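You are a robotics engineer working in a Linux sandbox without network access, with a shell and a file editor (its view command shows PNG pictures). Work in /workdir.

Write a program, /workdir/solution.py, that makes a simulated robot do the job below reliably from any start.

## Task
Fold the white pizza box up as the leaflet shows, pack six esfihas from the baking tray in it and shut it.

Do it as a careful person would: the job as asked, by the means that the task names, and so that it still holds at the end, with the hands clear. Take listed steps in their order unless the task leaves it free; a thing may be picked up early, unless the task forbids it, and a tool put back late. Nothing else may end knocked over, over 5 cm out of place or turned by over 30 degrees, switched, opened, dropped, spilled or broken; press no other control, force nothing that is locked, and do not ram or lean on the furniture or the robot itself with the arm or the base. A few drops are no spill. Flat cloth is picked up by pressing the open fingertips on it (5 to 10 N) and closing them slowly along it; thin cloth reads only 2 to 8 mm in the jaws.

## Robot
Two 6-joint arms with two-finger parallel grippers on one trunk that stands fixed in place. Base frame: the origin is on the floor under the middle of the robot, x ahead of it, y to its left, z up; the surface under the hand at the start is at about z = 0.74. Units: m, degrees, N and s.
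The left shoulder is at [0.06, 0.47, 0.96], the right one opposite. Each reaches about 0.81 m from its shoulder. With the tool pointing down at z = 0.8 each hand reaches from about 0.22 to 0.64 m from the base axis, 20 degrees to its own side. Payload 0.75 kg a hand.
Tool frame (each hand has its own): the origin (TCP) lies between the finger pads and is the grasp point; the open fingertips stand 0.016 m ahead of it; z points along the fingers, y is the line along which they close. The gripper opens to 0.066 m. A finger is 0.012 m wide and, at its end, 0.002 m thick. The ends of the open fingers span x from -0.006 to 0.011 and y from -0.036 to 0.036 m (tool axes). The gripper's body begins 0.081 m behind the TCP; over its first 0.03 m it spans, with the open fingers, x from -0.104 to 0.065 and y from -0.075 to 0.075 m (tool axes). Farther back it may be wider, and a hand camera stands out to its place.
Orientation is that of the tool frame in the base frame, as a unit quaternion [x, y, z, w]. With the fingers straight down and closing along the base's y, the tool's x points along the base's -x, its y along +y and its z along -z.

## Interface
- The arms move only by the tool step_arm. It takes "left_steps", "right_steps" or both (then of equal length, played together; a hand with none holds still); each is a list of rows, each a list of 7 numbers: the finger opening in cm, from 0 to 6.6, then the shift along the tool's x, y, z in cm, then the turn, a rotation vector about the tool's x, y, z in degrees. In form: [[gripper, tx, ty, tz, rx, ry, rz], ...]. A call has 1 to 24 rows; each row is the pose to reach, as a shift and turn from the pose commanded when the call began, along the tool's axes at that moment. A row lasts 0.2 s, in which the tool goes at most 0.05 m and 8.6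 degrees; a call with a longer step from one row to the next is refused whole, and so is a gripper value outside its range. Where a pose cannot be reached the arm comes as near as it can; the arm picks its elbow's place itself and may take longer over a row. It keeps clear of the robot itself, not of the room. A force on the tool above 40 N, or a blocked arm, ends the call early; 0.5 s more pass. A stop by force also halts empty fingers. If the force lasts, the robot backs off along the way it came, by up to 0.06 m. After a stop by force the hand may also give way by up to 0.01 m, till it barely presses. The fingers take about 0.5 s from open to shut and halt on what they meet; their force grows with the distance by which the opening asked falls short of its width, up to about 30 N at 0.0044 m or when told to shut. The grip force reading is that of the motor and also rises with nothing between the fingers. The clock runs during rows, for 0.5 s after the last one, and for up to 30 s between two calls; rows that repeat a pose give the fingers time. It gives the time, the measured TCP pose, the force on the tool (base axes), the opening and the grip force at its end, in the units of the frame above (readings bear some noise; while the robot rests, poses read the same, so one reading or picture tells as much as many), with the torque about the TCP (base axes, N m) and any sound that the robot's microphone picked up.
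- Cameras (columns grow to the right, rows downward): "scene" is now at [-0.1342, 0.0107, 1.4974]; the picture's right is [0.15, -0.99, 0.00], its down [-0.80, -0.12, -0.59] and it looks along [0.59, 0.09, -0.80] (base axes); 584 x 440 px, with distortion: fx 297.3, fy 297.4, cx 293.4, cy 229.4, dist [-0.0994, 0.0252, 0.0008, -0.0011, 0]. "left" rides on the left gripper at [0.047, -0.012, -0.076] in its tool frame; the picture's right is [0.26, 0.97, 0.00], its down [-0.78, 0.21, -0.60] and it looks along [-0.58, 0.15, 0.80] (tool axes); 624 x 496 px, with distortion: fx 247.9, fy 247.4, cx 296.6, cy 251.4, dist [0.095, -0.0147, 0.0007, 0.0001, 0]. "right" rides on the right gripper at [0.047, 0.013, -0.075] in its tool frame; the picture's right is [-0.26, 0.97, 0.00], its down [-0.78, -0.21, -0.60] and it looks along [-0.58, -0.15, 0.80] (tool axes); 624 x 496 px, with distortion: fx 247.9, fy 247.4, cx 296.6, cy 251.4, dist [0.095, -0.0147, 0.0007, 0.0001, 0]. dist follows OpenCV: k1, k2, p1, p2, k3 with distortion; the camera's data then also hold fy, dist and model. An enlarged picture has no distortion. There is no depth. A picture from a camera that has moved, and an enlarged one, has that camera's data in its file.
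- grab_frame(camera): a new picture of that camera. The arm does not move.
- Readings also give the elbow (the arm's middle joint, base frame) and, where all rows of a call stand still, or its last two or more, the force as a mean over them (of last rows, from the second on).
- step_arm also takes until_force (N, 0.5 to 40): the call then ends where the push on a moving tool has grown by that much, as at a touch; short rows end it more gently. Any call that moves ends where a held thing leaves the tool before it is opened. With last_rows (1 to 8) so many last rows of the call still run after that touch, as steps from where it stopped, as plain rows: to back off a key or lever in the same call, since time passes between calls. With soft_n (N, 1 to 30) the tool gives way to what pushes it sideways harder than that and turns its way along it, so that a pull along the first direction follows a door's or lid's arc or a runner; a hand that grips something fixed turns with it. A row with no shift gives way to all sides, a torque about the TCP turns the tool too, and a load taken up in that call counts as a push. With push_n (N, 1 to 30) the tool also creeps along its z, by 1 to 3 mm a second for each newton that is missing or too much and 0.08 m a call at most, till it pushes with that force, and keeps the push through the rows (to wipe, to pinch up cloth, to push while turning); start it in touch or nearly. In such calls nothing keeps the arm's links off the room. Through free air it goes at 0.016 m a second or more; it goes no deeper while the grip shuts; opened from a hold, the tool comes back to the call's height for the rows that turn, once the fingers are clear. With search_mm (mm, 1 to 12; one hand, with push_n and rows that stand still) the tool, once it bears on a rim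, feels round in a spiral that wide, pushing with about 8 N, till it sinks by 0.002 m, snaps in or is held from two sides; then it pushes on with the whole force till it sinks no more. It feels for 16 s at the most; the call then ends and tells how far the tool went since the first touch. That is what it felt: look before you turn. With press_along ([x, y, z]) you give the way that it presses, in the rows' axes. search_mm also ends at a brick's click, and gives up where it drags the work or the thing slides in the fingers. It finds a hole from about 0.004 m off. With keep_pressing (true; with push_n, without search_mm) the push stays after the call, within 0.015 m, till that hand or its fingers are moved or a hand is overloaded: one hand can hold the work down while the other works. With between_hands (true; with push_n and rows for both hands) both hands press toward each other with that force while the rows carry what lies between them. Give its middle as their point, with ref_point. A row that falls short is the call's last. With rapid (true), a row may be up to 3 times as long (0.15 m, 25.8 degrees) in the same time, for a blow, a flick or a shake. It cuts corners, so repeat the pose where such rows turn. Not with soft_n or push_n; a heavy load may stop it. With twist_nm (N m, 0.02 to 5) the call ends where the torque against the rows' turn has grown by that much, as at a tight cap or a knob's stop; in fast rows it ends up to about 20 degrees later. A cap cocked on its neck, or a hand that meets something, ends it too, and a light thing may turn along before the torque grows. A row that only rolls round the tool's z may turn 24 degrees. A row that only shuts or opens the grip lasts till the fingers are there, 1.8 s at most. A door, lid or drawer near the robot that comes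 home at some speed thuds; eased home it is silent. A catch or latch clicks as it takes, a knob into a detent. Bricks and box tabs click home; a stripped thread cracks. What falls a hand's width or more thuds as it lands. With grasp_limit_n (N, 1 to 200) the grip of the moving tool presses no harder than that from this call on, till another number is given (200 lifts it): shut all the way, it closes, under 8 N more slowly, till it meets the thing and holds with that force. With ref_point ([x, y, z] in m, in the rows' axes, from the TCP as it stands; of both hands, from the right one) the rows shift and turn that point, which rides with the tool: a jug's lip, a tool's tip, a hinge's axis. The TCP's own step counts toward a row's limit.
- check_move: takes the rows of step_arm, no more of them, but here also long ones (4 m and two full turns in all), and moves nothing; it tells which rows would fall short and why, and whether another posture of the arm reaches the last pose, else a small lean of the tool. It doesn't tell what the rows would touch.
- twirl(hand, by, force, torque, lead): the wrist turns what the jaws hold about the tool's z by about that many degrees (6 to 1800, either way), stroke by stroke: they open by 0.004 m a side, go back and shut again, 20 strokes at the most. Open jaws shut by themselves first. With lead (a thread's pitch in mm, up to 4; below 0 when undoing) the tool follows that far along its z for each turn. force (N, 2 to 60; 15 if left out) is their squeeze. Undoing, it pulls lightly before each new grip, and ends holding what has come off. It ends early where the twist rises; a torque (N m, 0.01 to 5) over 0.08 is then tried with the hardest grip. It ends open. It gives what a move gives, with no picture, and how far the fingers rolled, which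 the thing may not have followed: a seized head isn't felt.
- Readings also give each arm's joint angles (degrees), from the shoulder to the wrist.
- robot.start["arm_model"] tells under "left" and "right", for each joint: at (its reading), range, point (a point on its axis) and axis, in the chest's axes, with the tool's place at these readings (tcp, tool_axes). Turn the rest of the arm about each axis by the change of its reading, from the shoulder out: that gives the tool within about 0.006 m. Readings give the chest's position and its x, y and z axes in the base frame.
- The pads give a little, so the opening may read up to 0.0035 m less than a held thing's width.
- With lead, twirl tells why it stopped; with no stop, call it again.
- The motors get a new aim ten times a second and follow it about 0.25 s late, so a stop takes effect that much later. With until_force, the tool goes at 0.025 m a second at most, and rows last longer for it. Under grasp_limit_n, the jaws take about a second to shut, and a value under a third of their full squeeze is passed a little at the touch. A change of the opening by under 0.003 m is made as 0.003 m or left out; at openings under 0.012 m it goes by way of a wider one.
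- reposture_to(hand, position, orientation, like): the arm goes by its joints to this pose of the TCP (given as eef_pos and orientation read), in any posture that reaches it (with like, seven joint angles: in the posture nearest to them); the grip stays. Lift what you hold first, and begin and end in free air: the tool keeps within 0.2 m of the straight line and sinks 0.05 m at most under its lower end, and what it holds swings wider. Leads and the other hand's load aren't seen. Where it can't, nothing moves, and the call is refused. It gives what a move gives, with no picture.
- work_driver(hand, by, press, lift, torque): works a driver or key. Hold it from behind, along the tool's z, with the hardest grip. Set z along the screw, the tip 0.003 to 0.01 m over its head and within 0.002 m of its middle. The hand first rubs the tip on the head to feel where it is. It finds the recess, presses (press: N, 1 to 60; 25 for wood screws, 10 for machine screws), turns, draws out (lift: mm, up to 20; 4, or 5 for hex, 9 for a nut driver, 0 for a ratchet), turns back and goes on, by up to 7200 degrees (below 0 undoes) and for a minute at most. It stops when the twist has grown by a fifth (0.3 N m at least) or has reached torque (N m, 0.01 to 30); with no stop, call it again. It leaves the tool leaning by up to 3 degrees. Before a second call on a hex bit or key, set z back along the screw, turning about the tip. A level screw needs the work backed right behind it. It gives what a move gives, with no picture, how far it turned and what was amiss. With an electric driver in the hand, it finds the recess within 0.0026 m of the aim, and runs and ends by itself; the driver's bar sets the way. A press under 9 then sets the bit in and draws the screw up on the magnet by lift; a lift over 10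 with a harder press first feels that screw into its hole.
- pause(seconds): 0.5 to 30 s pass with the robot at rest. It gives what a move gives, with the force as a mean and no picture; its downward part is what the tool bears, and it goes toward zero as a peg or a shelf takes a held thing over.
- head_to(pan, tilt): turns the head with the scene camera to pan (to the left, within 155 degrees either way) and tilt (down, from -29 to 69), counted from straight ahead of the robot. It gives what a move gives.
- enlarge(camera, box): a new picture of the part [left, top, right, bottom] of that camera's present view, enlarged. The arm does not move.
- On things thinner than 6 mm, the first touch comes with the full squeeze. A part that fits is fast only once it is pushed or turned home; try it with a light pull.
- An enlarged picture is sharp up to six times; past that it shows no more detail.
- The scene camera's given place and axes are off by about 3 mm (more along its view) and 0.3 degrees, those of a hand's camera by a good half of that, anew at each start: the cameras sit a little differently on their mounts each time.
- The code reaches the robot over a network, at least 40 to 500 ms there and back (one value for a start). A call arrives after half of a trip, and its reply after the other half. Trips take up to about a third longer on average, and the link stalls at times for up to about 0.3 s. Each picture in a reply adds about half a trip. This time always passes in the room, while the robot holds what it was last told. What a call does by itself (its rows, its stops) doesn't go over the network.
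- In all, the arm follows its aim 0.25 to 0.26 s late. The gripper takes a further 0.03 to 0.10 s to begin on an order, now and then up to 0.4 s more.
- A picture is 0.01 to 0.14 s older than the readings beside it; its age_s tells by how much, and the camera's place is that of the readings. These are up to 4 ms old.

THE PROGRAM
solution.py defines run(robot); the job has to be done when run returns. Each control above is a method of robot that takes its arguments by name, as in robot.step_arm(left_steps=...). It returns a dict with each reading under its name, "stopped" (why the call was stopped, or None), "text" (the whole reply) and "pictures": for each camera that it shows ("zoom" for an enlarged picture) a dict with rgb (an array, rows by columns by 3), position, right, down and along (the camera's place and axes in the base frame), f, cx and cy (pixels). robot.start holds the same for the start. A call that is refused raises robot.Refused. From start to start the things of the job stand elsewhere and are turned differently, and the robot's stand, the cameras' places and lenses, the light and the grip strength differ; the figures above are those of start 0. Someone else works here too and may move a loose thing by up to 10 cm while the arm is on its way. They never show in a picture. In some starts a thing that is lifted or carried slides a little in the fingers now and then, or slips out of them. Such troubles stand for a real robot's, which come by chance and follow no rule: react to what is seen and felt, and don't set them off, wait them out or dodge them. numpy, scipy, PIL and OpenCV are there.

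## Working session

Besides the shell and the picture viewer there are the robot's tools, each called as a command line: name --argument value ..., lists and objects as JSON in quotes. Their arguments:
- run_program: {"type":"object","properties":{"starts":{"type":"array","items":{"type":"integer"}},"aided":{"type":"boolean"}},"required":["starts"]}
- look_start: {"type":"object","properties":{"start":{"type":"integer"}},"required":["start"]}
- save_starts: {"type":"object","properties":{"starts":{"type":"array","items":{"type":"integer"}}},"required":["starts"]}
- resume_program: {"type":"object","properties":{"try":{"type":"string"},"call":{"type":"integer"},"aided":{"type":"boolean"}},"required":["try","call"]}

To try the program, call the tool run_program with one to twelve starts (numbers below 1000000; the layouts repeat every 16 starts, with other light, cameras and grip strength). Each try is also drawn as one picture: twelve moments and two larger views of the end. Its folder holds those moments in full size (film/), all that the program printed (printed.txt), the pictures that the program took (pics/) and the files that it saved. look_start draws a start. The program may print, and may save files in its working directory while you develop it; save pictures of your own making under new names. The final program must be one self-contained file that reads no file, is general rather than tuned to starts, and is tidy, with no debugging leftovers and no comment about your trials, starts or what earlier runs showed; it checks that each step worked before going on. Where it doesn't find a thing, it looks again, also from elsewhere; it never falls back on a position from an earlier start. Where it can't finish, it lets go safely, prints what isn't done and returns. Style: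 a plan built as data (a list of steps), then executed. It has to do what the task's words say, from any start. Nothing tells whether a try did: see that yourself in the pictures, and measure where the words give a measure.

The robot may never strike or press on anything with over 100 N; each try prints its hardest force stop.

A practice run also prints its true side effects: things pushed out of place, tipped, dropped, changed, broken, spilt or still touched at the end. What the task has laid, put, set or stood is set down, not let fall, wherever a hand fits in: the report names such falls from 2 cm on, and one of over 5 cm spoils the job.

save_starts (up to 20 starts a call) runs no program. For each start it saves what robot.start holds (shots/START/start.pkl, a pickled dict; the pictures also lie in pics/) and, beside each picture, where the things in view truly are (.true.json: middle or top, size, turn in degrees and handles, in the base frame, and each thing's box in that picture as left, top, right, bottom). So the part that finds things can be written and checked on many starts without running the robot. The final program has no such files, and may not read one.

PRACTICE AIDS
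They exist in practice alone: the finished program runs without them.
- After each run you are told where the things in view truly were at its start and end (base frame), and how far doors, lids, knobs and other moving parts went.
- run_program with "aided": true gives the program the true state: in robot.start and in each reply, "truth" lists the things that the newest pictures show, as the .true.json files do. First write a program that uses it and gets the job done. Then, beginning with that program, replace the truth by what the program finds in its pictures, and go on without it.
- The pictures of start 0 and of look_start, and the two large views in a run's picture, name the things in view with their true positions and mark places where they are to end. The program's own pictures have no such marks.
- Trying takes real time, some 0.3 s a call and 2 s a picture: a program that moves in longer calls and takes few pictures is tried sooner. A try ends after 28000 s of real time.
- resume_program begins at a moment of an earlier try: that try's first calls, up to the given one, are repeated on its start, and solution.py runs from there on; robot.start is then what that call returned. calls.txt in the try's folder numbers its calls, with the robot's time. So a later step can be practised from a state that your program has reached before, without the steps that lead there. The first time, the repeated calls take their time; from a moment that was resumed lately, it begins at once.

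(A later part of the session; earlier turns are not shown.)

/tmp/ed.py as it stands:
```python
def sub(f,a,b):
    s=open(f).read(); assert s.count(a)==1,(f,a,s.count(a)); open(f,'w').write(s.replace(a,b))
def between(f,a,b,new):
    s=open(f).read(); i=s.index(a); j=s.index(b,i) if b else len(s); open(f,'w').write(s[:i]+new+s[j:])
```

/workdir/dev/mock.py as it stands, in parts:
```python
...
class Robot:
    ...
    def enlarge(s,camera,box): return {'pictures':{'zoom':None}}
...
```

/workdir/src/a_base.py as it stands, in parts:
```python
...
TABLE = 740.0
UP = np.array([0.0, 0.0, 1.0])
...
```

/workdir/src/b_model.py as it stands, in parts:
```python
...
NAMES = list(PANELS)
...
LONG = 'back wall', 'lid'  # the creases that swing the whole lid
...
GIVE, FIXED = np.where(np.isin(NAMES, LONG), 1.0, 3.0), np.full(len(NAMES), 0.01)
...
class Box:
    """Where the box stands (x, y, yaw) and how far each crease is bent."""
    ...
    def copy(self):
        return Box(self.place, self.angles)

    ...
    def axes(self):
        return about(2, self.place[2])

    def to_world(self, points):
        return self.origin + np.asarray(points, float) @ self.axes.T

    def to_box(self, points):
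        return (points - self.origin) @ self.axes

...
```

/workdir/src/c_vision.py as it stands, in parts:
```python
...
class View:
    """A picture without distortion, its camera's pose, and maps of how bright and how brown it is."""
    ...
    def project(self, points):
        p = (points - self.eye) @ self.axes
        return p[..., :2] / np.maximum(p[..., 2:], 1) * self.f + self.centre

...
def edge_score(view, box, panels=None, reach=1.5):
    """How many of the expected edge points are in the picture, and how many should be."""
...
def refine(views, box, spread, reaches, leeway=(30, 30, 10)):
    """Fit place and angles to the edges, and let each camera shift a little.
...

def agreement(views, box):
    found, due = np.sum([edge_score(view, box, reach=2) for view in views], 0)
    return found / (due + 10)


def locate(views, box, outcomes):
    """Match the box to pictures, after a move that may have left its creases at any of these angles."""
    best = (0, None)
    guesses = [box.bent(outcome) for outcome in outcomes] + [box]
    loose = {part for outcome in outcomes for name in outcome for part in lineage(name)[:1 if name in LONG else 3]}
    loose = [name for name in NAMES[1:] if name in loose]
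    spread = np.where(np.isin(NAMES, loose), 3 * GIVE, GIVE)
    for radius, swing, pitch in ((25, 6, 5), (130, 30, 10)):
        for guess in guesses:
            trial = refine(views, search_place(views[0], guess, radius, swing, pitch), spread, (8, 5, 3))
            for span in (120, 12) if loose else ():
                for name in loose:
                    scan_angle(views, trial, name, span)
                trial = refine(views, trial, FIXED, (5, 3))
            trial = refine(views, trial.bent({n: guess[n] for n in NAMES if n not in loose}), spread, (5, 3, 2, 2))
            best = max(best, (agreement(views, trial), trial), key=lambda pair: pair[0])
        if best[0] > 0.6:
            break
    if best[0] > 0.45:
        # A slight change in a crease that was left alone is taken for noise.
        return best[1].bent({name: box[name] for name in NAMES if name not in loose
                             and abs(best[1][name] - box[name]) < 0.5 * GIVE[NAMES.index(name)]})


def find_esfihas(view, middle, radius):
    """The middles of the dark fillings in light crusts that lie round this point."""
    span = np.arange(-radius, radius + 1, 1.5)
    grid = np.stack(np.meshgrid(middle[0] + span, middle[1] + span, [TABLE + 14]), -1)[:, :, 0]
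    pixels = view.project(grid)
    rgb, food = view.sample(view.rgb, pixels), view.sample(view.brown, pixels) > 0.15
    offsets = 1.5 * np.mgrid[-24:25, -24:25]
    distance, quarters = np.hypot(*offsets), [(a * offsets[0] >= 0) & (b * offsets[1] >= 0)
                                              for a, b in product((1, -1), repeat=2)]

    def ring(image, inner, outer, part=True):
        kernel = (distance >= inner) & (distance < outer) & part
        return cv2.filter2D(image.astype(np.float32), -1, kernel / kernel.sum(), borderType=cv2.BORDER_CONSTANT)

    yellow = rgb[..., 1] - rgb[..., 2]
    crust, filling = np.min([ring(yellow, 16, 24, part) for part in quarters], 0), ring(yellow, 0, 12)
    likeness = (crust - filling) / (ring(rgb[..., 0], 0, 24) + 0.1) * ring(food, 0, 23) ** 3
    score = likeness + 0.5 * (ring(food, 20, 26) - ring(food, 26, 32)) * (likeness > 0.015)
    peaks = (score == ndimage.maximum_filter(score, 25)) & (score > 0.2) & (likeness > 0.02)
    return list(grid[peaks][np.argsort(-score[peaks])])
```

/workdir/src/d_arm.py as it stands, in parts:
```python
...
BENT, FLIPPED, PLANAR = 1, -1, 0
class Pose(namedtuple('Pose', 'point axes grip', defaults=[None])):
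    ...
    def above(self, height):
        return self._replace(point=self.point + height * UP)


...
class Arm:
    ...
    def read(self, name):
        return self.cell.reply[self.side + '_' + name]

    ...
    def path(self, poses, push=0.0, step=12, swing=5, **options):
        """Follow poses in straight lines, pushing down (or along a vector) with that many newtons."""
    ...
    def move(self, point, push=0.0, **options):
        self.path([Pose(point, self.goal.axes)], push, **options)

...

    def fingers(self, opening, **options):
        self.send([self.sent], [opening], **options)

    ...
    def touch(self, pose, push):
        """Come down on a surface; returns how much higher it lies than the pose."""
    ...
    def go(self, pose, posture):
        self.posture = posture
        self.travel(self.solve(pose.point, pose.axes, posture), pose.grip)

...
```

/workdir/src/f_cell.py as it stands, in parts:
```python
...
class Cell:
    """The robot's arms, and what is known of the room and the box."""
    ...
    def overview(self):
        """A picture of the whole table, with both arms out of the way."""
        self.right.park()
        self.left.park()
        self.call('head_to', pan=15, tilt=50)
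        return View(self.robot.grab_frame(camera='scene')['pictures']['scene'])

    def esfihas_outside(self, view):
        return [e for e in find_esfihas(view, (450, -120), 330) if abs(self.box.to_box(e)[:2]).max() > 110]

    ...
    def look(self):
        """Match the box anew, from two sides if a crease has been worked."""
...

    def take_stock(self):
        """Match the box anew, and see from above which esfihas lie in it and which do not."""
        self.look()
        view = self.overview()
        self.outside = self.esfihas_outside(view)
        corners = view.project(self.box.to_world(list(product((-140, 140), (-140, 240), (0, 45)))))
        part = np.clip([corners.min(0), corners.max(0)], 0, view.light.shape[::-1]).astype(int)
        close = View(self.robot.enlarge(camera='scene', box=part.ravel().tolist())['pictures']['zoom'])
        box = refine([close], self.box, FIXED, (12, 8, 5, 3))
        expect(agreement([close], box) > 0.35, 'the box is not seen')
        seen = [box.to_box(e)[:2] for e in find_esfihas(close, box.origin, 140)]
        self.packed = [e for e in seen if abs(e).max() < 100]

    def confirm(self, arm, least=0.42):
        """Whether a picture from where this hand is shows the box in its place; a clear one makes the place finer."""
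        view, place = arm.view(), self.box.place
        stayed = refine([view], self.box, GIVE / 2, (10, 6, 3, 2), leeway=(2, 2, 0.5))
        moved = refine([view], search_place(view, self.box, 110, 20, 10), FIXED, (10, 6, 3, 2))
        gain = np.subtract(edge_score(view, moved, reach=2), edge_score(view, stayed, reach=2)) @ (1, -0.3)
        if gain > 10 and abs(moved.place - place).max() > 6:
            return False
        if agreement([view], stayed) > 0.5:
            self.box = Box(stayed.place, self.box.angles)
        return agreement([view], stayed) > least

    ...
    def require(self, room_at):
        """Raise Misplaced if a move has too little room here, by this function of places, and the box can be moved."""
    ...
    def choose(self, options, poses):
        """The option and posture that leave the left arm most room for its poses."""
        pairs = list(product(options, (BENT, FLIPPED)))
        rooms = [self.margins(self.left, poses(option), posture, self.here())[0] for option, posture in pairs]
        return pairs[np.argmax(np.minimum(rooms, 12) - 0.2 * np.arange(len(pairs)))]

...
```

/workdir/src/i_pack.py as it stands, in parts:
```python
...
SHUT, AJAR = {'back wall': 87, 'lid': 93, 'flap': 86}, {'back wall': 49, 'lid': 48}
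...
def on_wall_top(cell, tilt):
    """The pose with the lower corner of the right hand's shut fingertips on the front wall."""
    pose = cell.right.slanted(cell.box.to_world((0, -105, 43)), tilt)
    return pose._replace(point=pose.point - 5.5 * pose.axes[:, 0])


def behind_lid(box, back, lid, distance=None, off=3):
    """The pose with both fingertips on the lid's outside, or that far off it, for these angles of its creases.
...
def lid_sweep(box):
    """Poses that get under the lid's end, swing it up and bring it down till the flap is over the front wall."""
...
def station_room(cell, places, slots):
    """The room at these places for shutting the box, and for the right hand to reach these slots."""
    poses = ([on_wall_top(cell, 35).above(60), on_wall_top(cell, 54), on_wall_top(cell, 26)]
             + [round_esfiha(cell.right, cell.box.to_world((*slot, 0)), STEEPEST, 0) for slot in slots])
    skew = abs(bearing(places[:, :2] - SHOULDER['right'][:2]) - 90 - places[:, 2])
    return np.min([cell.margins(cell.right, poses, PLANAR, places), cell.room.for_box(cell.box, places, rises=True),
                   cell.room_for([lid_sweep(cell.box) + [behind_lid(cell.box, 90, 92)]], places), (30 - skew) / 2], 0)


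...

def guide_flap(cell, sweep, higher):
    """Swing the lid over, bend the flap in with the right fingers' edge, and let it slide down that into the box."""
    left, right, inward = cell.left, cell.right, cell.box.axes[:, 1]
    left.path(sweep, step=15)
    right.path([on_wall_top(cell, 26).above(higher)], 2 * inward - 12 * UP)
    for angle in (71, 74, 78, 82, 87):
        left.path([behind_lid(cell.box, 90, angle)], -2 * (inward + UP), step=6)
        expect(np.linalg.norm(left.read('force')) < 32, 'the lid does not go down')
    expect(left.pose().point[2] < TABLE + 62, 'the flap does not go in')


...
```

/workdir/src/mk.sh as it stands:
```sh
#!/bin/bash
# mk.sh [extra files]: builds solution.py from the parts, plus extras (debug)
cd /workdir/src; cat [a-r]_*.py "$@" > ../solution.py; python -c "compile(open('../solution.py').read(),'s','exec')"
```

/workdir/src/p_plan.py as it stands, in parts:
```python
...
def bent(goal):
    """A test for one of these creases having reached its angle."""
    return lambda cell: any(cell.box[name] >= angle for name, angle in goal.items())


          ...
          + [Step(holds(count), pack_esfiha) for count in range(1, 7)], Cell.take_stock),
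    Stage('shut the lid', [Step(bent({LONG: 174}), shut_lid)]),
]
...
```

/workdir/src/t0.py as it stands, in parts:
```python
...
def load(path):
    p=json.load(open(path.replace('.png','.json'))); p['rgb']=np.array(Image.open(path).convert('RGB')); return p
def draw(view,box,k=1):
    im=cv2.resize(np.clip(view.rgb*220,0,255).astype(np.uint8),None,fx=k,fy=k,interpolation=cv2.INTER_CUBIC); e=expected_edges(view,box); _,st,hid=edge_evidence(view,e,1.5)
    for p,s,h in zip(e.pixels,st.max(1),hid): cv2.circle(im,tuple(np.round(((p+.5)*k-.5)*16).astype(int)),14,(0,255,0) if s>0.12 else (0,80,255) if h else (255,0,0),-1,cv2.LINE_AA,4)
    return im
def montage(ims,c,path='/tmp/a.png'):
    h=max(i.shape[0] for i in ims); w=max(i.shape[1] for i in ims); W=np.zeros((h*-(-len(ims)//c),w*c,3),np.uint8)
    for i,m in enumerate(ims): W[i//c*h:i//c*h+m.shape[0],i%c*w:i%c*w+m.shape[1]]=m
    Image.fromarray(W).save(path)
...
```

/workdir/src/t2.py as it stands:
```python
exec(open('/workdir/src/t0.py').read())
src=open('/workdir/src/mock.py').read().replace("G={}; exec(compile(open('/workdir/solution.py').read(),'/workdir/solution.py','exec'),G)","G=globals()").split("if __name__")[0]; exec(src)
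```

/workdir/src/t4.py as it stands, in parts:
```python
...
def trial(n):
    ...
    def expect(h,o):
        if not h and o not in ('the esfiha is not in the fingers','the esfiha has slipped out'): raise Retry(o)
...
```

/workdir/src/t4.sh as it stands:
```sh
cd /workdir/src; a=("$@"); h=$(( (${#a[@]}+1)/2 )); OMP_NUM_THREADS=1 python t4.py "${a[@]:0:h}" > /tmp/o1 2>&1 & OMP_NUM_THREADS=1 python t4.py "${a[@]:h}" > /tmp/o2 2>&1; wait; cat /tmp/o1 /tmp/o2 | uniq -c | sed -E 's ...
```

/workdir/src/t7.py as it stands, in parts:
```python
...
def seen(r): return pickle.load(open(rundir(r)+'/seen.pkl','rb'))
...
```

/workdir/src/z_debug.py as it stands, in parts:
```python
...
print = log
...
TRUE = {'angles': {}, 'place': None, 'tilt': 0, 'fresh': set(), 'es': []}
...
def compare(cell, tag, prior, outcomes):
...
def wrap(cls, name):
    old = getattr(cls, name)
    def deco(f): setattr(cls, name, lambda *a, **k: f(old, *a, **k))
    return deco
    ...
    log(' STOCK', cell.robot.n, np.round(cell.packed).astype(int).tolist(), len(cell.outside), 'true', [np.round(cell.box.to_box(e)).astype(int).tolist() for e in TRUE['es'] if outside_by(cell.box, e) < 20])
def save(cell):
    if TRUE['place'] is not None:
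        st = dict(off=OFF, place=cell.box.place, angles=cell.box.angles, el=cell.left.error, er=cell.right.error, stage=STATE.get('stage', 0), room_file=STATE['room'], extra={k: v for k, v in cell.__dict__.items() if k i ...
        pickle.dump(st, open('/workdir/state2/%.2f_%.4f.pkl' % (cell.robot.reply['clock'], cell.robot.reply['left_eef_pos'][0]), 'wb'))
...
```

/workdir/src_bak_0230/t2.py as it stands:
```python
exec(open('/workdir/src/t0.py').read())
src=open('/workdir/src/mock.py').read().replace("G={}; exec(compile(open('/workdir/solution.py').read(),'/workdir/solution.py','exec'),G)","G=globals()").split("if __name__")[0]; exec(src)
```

View /tmp/a.png

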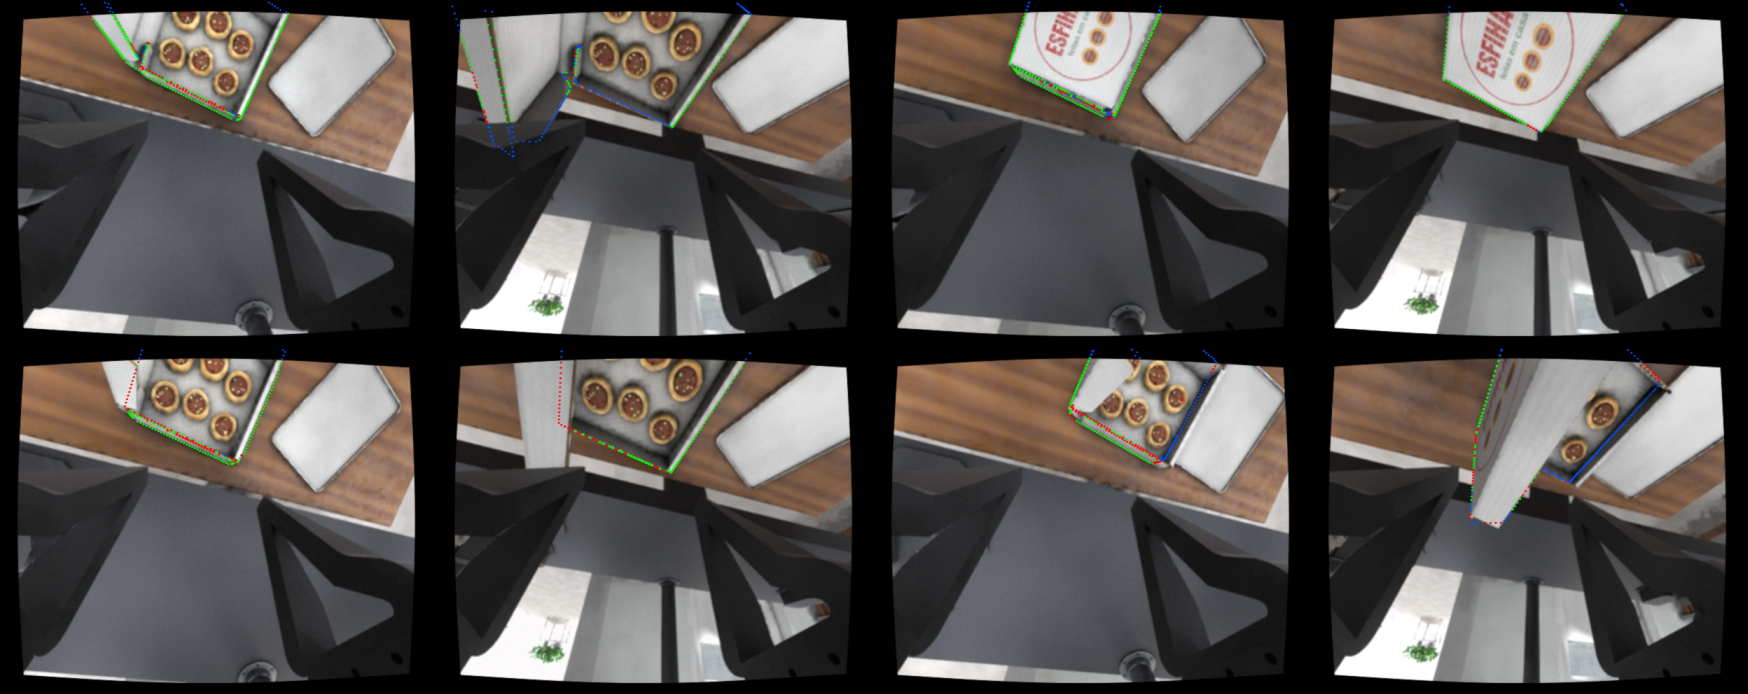

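```bash
cd /workdir/src; python - <<'EOF'
exec(open('/workdir/src/t7.py').read())
ims=[]
prior=Box(*seen('103')[-1]['prior'])
for f in sorted(glob.glob('/workdir/runs/10[23]*/ajar*.pkl')+glob.glob('/workdir/runs/10[23]*/shut*.pkl')):
    pic,T=pickle.load(open(f,'rb')); v=View(pic); t=time.time()
    p=Box(T['place']+[8,-10,2],prior.bent({'back wall':9,'lid':-2,'flap':55}).angles)
    b=locate([v],p,[SHUT,AJAR])
    print(f[-22:],'%.1fs'%(time.time()-t),b and '%.2f'%agreement([v],b),b and b.place-T['place'],b and [round(b[n]) for n in LONG+('flap',)],[round(T['angles'][n]) for n in LONG+('flap',)], 'shut hyp %.2f'%agreement([v],refine([v],Box(T['place'],prior.bent(SHUT).angles),GIVE,(8,5,3,2))))
    ims.append(cv2.resize(draw(v,b or p),None,fx=.7,fy=.7,interpolation=cv2.INTER_AREA))
montage(ims,4)
EOF
```

```text
102_start1/ajar260.pkl 4.2s 0.94 [-1.1  0.8 -0.2] [53, 42, 56] [50, 44, 56] shut hyp 0.72
102_start1/ajar296.pkl 4.0s 0.92 [-1.8  0.9 -0.5] [54, 45, 56] [52, 47, 56] shut hyp 0.72
102_start1/ajar331.pkl 3.7s 0.91 [-0.9  0.8 -0.7] [54, 45, 59] [52, 47, 59] shut hyp 0.72
103_start1/ajar241.pkl 3.8s 0.95 [-1.9  1.4 -0.7] [52, 40, 55] [50, 43, 56] shut hyp 0.71
103_start1/ajar282.pkl 4.0s 0.95 [-1.8  1.2 -0.5] [53, 40, 55] [51, 43, 56] shut hyp 0.73
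103_start1/ajar318.pkl 3.9s 0.93 [-1.7  1.1 -0.8] [54, 43, 55] [51, 45, 56] shut hyp 0.73
103_start1/shut506.pkl 4.1s 0.85 [-2.   0.7 -1. ] [51, 49, 56] [49, 52, 56] shut hyp 0.70
```

View /tmp/a.png

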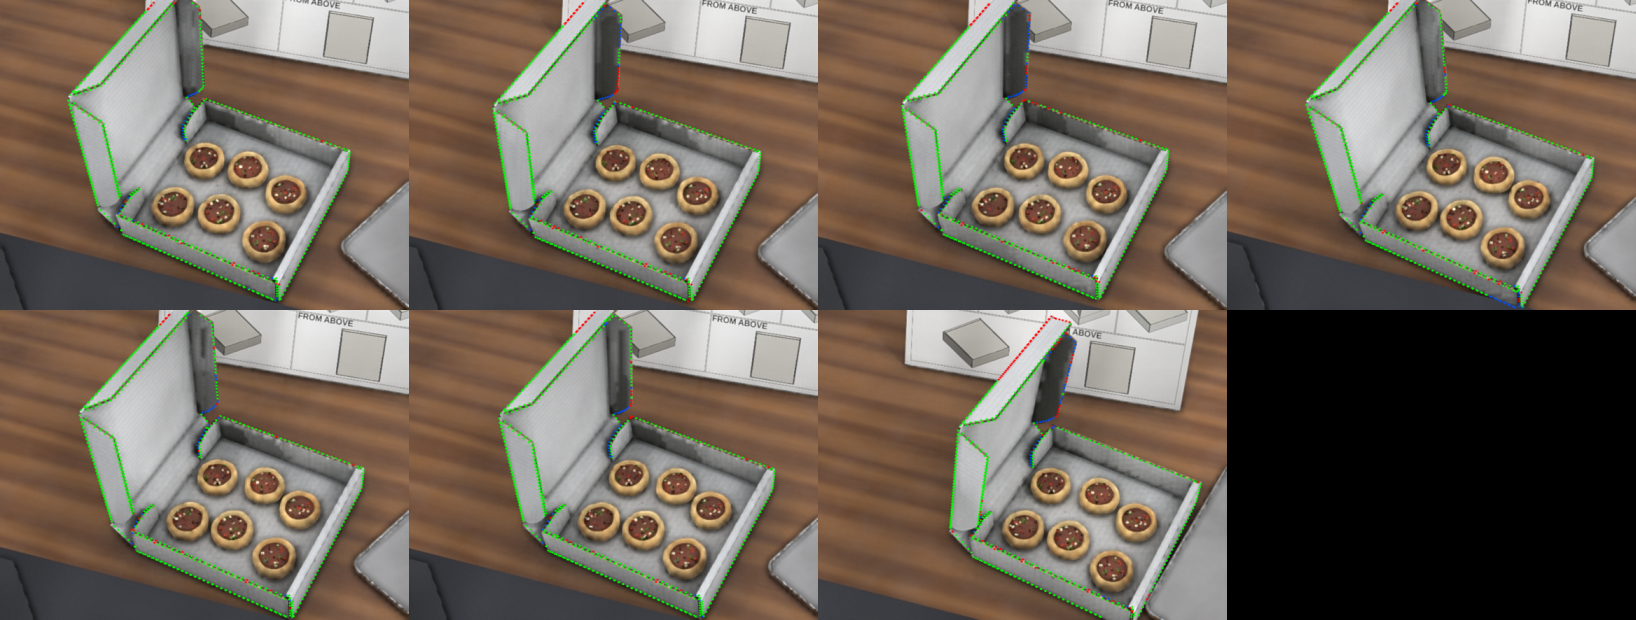

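```bash
cd /workdir/src; python - <<'EOF'
exec(open('/tmp/ed.py').read())
sub('i_pack.py',"cell.box.to_world((0, -105, 43))","cell.box.to_world((0, -104, 46))")
sub('i_pack.py',"on_wall_top(cell, 54), on_wall_top(cell, 26)]","on_wall_top(cell, 48), on_wall_top(cell, 27)]")
between('i_pack.py','def guide_flap(',None,'''def hold_front(cell):
    """Press the right fingertips on the front wall; returns their pose for the flap to slide down on."""
    right, pose = cell.right, on_wall_top(cell, 48)
    right.go(on_wall_top(cell, 35).above(60), PLANAR)
    expect(cell.confirm(right, 0.25), 'the box has moved')
    right.fingers(0)
    pose, upright = on_wall_top(cell, 48), on_wall_top(cell, 27)
    right.touch(pose, 2)
    right.bear(cell.box.axes[:, 1] - 10 * UP)
    miss = right.pose().point - pose.point
    expect(abs(miss @ cell.box.axes[:, 1]) < 4 and -8 < miss[2] < 3, 'the right hand has missed the wall top')
    return upright._replace(point=upright.point + miss)


def guide_flap(cell, upright):
    """Swing the lid over, bend the flap in with the right fingers' edge, and let it slide down that into the box."""
    left, right, inward = cell.left, cell.right, cell.box.axes[:, 1]

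    def is_down():
        return left.pose().point[2] < TABLE + 64

    left.path(lid_sweep(cell.box), step=15)
    right.path([upright], 2 * inward - 12 * UP)
    expect(right.pose().point[2] > upright.point[2] - 7, 'the right hand has slipped off the wall top')
    for angle in (71, 74, 78, 83):
        left.path([behind_lid(cell.box, 90, angle)], -2 * (inward + UP), step=6)
        if np.linalg.norm(left.read('force')) > 27:
            break
    if not is_down():
        # The flap stands on the wall top: push it off.
        right.bear(0)
        right.move(right.goal.point + 3 * UP)
        right.move(right.goal.point + 10 * inward, 4 * inward, step=3)
    expect(is_down(), 'the flap does not go in')


def shut_lid(cell):
    """The left hand swings the lid shut and presses it home; the right holds the box and guides the flap."""
    left, right = cell.left, cell.right
    cell.require(lambda places: station_room(cell, places, []))
    left.go(lid_sweep(cell.box)[0], cell.choose([cell.box], lid_sweep)[1])
    upright = hold_front(cell)
    box, inward, cell.outcomes = cell.box, cell.box.axes[:, 1], [SHUT, AJAR]
    try:
        guide_flap(cell, upright)
        last = [([behind_lid(box, 90, 92)], 9), ([behind_lid(box, 90, 92).above(100)], 0)]
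    except Retry as reason:
        print('again:', reason)
        left.path([behind_lid(box, 90, 52)])
        last = [(lid_sweep(box.bent(AJAR))[-3::-1], 0)]
    right.move(right.pose().point + 12 * UP - 14 * inward)
    right.move(right.goal.point + 25 * UP - 110 * inward, step=30)
    for poses, push in last:
        left.path(poses, push)
''')
sub('i_pack.py',"    right, pose = cell.right, on_wall_top(cell, 48)\n","    right = cell.right\n")
sub('d_arm.py',"    def fingers(self, opening",'''    def bear(self, push):
        """Press from where the hand stands, with no joint about to slip either way."""
        self.goal, self.drift = self.pose(), np.zeros(6)
        self.path([self.goal], push)

    def fingers(self, opening''')
between('f_cell.py','    def take_stock(','    def confirm(','''    def close_up(self, view, height):
        """An enlarged picture of the box, up to this height, from the present overview."""
        corners = view.project(self.box.to_world(list(product((-140, 140), (-140, 240), (0, height)))))
        part = np.clip([corners.min(0), corners.max(0)], 0, view.light.shape[::-1]).astype(int)
        return View(self.robot.enlarge(camera='scene', box=part.ravel().tolist())['pictures']['zoom'])

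    def take_stock(self):
        """Match the box anew, and see from above which esfihas lie in it and which do not."""
        self.look()
        view = self.overview()
        self.outside, close = self.esfihas_outside(view), self.close_up(view, 45)
        box = refine([close], self.box, FIXED, (12, 8, 5, 3))
        expect(agreement([close], box) > 0.35, 'the box is not seen')
        seen = [box.to_box(e)[:2] for e in find_esfihas(close, box.origin, 140)]
        self.packed = [e for e in seen if abs(e).max() < 100]

    def check_lid(self):
        """Match the box anew from above, where all of a raised lid is in sight."""
        box = locate([self.close_up(self.overview(), 240)], self.box, self.outcomes)
        if box:
            self.box, self.outcomes = box, []
        else:
            self.look()

''')
sub('c_vision.py','''def agreement(views, box):
    found, due = np.sum([edge_score(view, box, reach=2) for view in views], 0)
    return found / (due + 10)''','''def agreement(views, box, doubt=10):
    """The share of the expected edges that is seen; with more doubt, few edges count for less."""
    found, due = np.sum([edge_score(view, box, reach=2) for view in views], 0)
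    return found / (due + doubt)''')
sub('c_vision.py','''    best = (0, None)
    guesses''','''    trials = []
    guesses''')
between('c_vision.py',"            trial = refine(views, trial.bent({n: guess[n]","def find_esfihas",'''            trial = trial.bent({name: guess[name] for name in NAMES if name not in loose})
            trials.append(refine(views, trial, spread, (5, 3, 2, 2)))
        best = max(trials, key=lambda trial: agreement(views, trial, 80))
        if agreement(views, best) > 0.6:
            break
    if agreement(views, best) > 0.45:
        # A slight change in a crease that was left alone is taken for noise.
        return best.bent({name: box[name] for name in NAMES if name not in loose
                          and abs(best[name] - box[name]) < 0.5 * GIVE[NAMES.index(name)]})


''')
sub('p_plan.py',"shut_lid)]),","shut_lid)], Cell.check_lid),")
sub('z_debug.py',"def save(cell):","""@wrap(Cell, 'check_lid')
def _(old, cell):
    prior, outcomes = cell.box.copy(), cell.outcomes
    old(cell); pickle.dump((cell.robot.pic, prior.place, prior.angles, TRUE), open('lid%d.pkl' % cell.robot.n, 'wb')); compare(cell, 'LID', prior, outcomes); save(cell)
def save(cell):""")
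EOF
: > cfg.py; ./mk.sh z_debug.py
```

```text
(no output)
```

resume_program --try "094_start1" --call 702 --aided true

```text
start 1: the program ran to its end; ended at 1608 s after 245 calls; force stops 0; side effects: none; picture: runs/104_start1/film.png
truly, at the start (base frame, m): white pizza box middle [0.351, 0.308, 0.741], turned -6.0 degrees; esfiha middle [0.427, -0.12, 0.753], turned 131.0 degrees; white pizza box inside top [0.351, 0.31, 0.743], turned -6.0 degrees; esfiha middle [0.467, -0.049, 0.753], turned 81.0 degrees; esfiha middle [0.324, 0.031, 0.753], turned -119.0 degrees; esfiha middle [0.356, -0.08, 0.753], turned 31.0 degrees; esfiha middle [0.284, -0.04, 0.753], turned -69.0 degrees; esfiha middle [0.396, -0.009, 0.753], turned -19.0 degrees; white pizza box right side middle [0.474, 0.296, 0.741], turned to 0.0 degrees (shut 90.0, open 0.0); white pizza box right front ear middle [0.46, 0.166, 0.741], turned to 0.0 degrees (shut 90.0, open 0.0); white pizza box front wall middle [0.338, 0.181, 0.741], turned to -0.0 degrees (shut 90.0, open 0.0); white pizza box wall top middle [0.336, 0.156, 0.741], turned to 0.0 degrees (shut 90.0, open 0.0); white pizza box right back ear middle [0.486, 0.423, 0.741], turned to 0.0 degrees (shut 90.0, open 0.0); leaflet middle [0.682, 0.249, 0.873], turned -84.0 degrees; white pizza box inner wall middle [0.333, 0.132, 0.741], turned to 0.0 degrees (shut 90.0, open 0.0); white pizza box back wall middle [0.364, 0.436, 0.741], turned to -0.0 degrees (shut 90.0, open 0.0)
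truly, at the end (base frame, m): white pizza box middle [0.336, 0.227, 0.741], turned -10.0 degrees; esfiha middle [0.38, 0.286, 0.752], turned -151.0 degrees; white pizza box inside top [0.337, 0.229, 0.743], turned -10.0 degrees; esfiha middle [0.303, 0.296, 0.752], turned -56.0 degrees; esfiha middle [0.382, 0.224, 0.752], turned -102.0 degrees; esfiha middle [0.306, 0.243, 0.752], turned 42.0 degrees; esfiha middle [0.355, 0.172, 0.752], turned 1.0 degrees; esfiha middle [0.281, 0.182, 0.752], turned 116.0 degrees; white pizza box back wall middle [0.356, 0.333, 0.763], turned to 87.2 degrees (shut 90.0, open 0.0); white pizza box right back ear middle [0.43, 0.315, 0.763], turned to 89.4 degrees (shut 90.0, open 0.0)
truly, parts that move: white pizza box right side turns from 90 (shut) to 0 (open) degrees: 0 at the start, 0 to 91.4 on the way, 90.6 at the end; white pizza box right front ear turns from 90 (shut) to 0 (open) degrees: 0 at the start, 0 to 89.6 on the way, 89.6 at the end; white pizza box front wall turns from 90 (shut) to 0 (open) degrees: -0 at the start, -0 to 90.5 on the way, 89.3 at the end; white pizza box wall top turns from 90 (shut) to 0 (open) degrees: 0 at the start, 0 to 91.4 on the way, 91.3 at the end; white pizza box right back ear turns from 90 (shut) to 0 (open) degrees: 0 at the start, 0 to 89.4 on the way, 89.4 at the end; white pizza box inner wall turns from 90 (shut) to 0 (open) degrees: 0 at the start, 0 to 87.8 on the way, 87.8 at the end; white pizza box back wall turns from 90 (shut) to 0 (open) degrees: -0 at the start, -0 to 90.6 on the way, 87.2 at the end; white pizza box lid flap turns from 90 (shut) to 0 (open) degrees: 55.2 at the start, 55.1 to 100.6 on the way, 84.8 at the end
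done calls 243 real 312 f=85 nW=90 l=95 fW=89 nbe=89 bw=87 fbe=89 wt=91 fw=89 iw=88 nfe=90 fs=91 ns=90 ffe=90
```

```bash
cd /workdir; sed -n '/^STEP shut/,$p' runs/104_start1/log.txt | cut -c1-150 | head -60
```

```text
STEP shut_lid call 212 real 244
 confirm right True 217 pic 39 t 1555 place 339 222 -10 d -2.6 0.2 -0.3  
   218 fingers r @ -1 -100 118 e 1 0 8 F -2 -7 0 g 0.0 26N  box 342 222 -10  
   219 touch r @ -1 -101 58 e 1 0 0 F 0 1 3 g 0.0 26N  box 342 222 -10  
   220 settle r @ -3 -101 57 e -0 -0 -1 F 2 2 2 g 0.0 25N  box 342 222 -10  
   221 touch r @ -2 -101 48 e -0 1 2 F -4 -5 6 g 0.0 26N  box 342 223 -10  
   222 bear r @ -4 -102 48 e -2 -1 -0 F 1 1 10 g 0.0 25N  box 342 223 -10  
   223 guide_flap l @ -2 285 141 e 1 264 59 F 6 3 -4 g 50.0 0N l=8 box 342 223 -10  
   224 guide_flap l @ -2 76 117 e 0 54 35 F 2 1 5 g 50.0 0N l=26 bw=91 box 342 223 -10  
   225 guide_flap l @ -2 23 83 e 1 1 0 F -4 4 4 g 50.0 0N l=68 box 342 223 -10  
   226 guide_flap r @ -5 -101 46 e -1 0 0 F -1 -4 12 g 0.0 25N f=89 l=66 box 342 223 -10  
   227 guide_flap l @ -1 19 79 e 1 3 0 F -0 7 7 g 50.0 1N f=95 l=71 box 342 223 -10  
   228 guide_flap l @ -1 17 78 e 2 6 3 F -2 13 16 g 50.2 0N  box 342 223 -10  
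   229 guide_flap l @ -0 11 71 e 2 4 2 F -2 7 8 g 50.2 0N f=101 l=77 box 342 223 -10  
   230 guide_flap l @ -5 0 61 e -3 -4 1 F -1 2 5 g 50.2 1N f=90 l=88 fw=90 box 342 224 -10  
   231 shut_lid r @ -5 -117 56 e 1 1 -0 F 5 12 -3 g 0.0 25N fw=89 box 342 224 -10  
   232 shut_lid r @ -5 -227 81 e 2 1 -1 F 4 6 -3 g 0.0 25N bw=87 ns=90 box 342 224 -10  
   233 shut_lid l @ -3 2 48 e -0 -2 3 F -11 7 26 g 50.5 1N l=91 bw=91 box 342 224 -10  
   234 shut_lid l @ -2 4 144 e 0 1 -1 F -0 -0 -5 g 50.0 0N f=85 l=95 box 342 224 -10  
   235 fingers r @ -4 -229 81 e 2 -1 -1 F 2 5 -3 g 65.7 0N  box 342 224 -10  
   236 swing_to r @ -1 -217 302 e 0 2 -5 F 2 4 -2 g 65.7 0N bw=87 box 342 224 -10  
   238 fingers l @ -1 4 146 e 1 0 2 F 0 -1 -3 g 65.9 0N  box 342 224 -10  
   239 swing_to l @ -9 7 322 e 2 1 -3 F 3 0 -1 g 65.9 0N nbe=89 box 342 224 -10  
   240 reposture_to  fbe=89
 LID 243 pic 41 t 1601 place 341 225 -11 d -0.9 1.1 -0.8 bw=88 l=95 f=61 BAD fbe 84/89 nbe 82/89
```

```bash
cd /workdir/src; python - <<'EOF'
exec(open('/tmp/ed.py').read())
sub('i_pack.py',"last = [([behind_lid(box, 90, 92)], 9), ([behind_lid(box, 90, 92).above(100)], 0)]","last = [([behind_lid(box, 90, 90)], 7), ([behind_lid(box, 90, 90).above(100)], 0)]")
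sub('i_pack.py',"[behind_lid(cell.box, 90, 92)]","[behind_lid(cell.box, 90, 90)]")
EOF
echo "CFG['cheat']=False" > cfg.py; ./mk.sh z_debug.py; cp -r /workdir/src /workdir/src_bak_0700; timeout 550 bash t4.sh 0 7 14 2>&1 | tail -12
```

```text
  9 again: the right hand has missed the wall top
  1 0 fbe+2 fs+18 fs+14 fs+6 fs+17 ->(420,140,-5) nbe+14 ns+10 ns+13 ->(460,220,15) ns+12 ns+11 | nfe+14 nbe+17 ->(330,220,0) ffe+12 fbe+31 | fw+3 ->(310,400,0) fw+12 fw+15 fw+12 fw+24 | ->(370,400,0) bw+15 | ->(290,400,-5) fw+10 fw+10 ->(290,400,-35) nw+21 nw+17 ->(310,380,-10) f+12 | ->(350,20,-15) views 76 R24 R20 R8 R4 R4 R4 | S+22 S+22 S+22 S+22 S+22 S+22 S+22 S+22 S+22 GIVEUP shut the lid 592
  9 again: the right hand has missed the wall top
  1 7 ffe+8 nfe+2 ->(360,340,15) fs+13 fs+13 fs+12 fs+10 ns+10 ->(400,340,15) ns+12 ->(420,320,25) ns+13 ns+19 | nfe+26 ->(420,320,0) nbe+12 ffe+10 fbe+13 | fw+12 ->(370,440,0) fw+12 fw+15 fw+18 fw+28 | bw+17 | ->(280,420,-10) fw+10 fw+14 ->(280,420,-35) nw+22 nw+18 ->(330,420,0) f+13 | ->(330,200,0) views 25 L4 L28 L12 L28 R28 L4* R28 | S+17 S+17 S+17 S+17 S+17 S+17 S+17 S+17 S+17 GIVEUP shut the lid 603
  9 again: the right hand has missed the wall top
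  1 14 ffe+3 nbe+13 ->(390,340,5) fs+9 fs+9 fs+5 fs+6 nfe+6 ns+10 ns+4 ->(420,340,25) ns+14 ns+19 | nfe+27 nbe+3 ffe+3 fbe+31 | ->(420,340,0) fw+14 ->(370,440,0) fw+12 fw+15 fw+18 fw+28 | bw+17 | ->(280,420,-10) fw+10 fw+14 ->(280,420,-35) nw+22 nw+18 ->(330,420,0) f+13 | ->(360,140,-10) views 42 L28 L20 L12 R24 L4* R24 R16 | S+21 S+21 S+21 S+21 S+21 S+21 S+21 S+21 S+21 GIVEUP shut the lid 606
```

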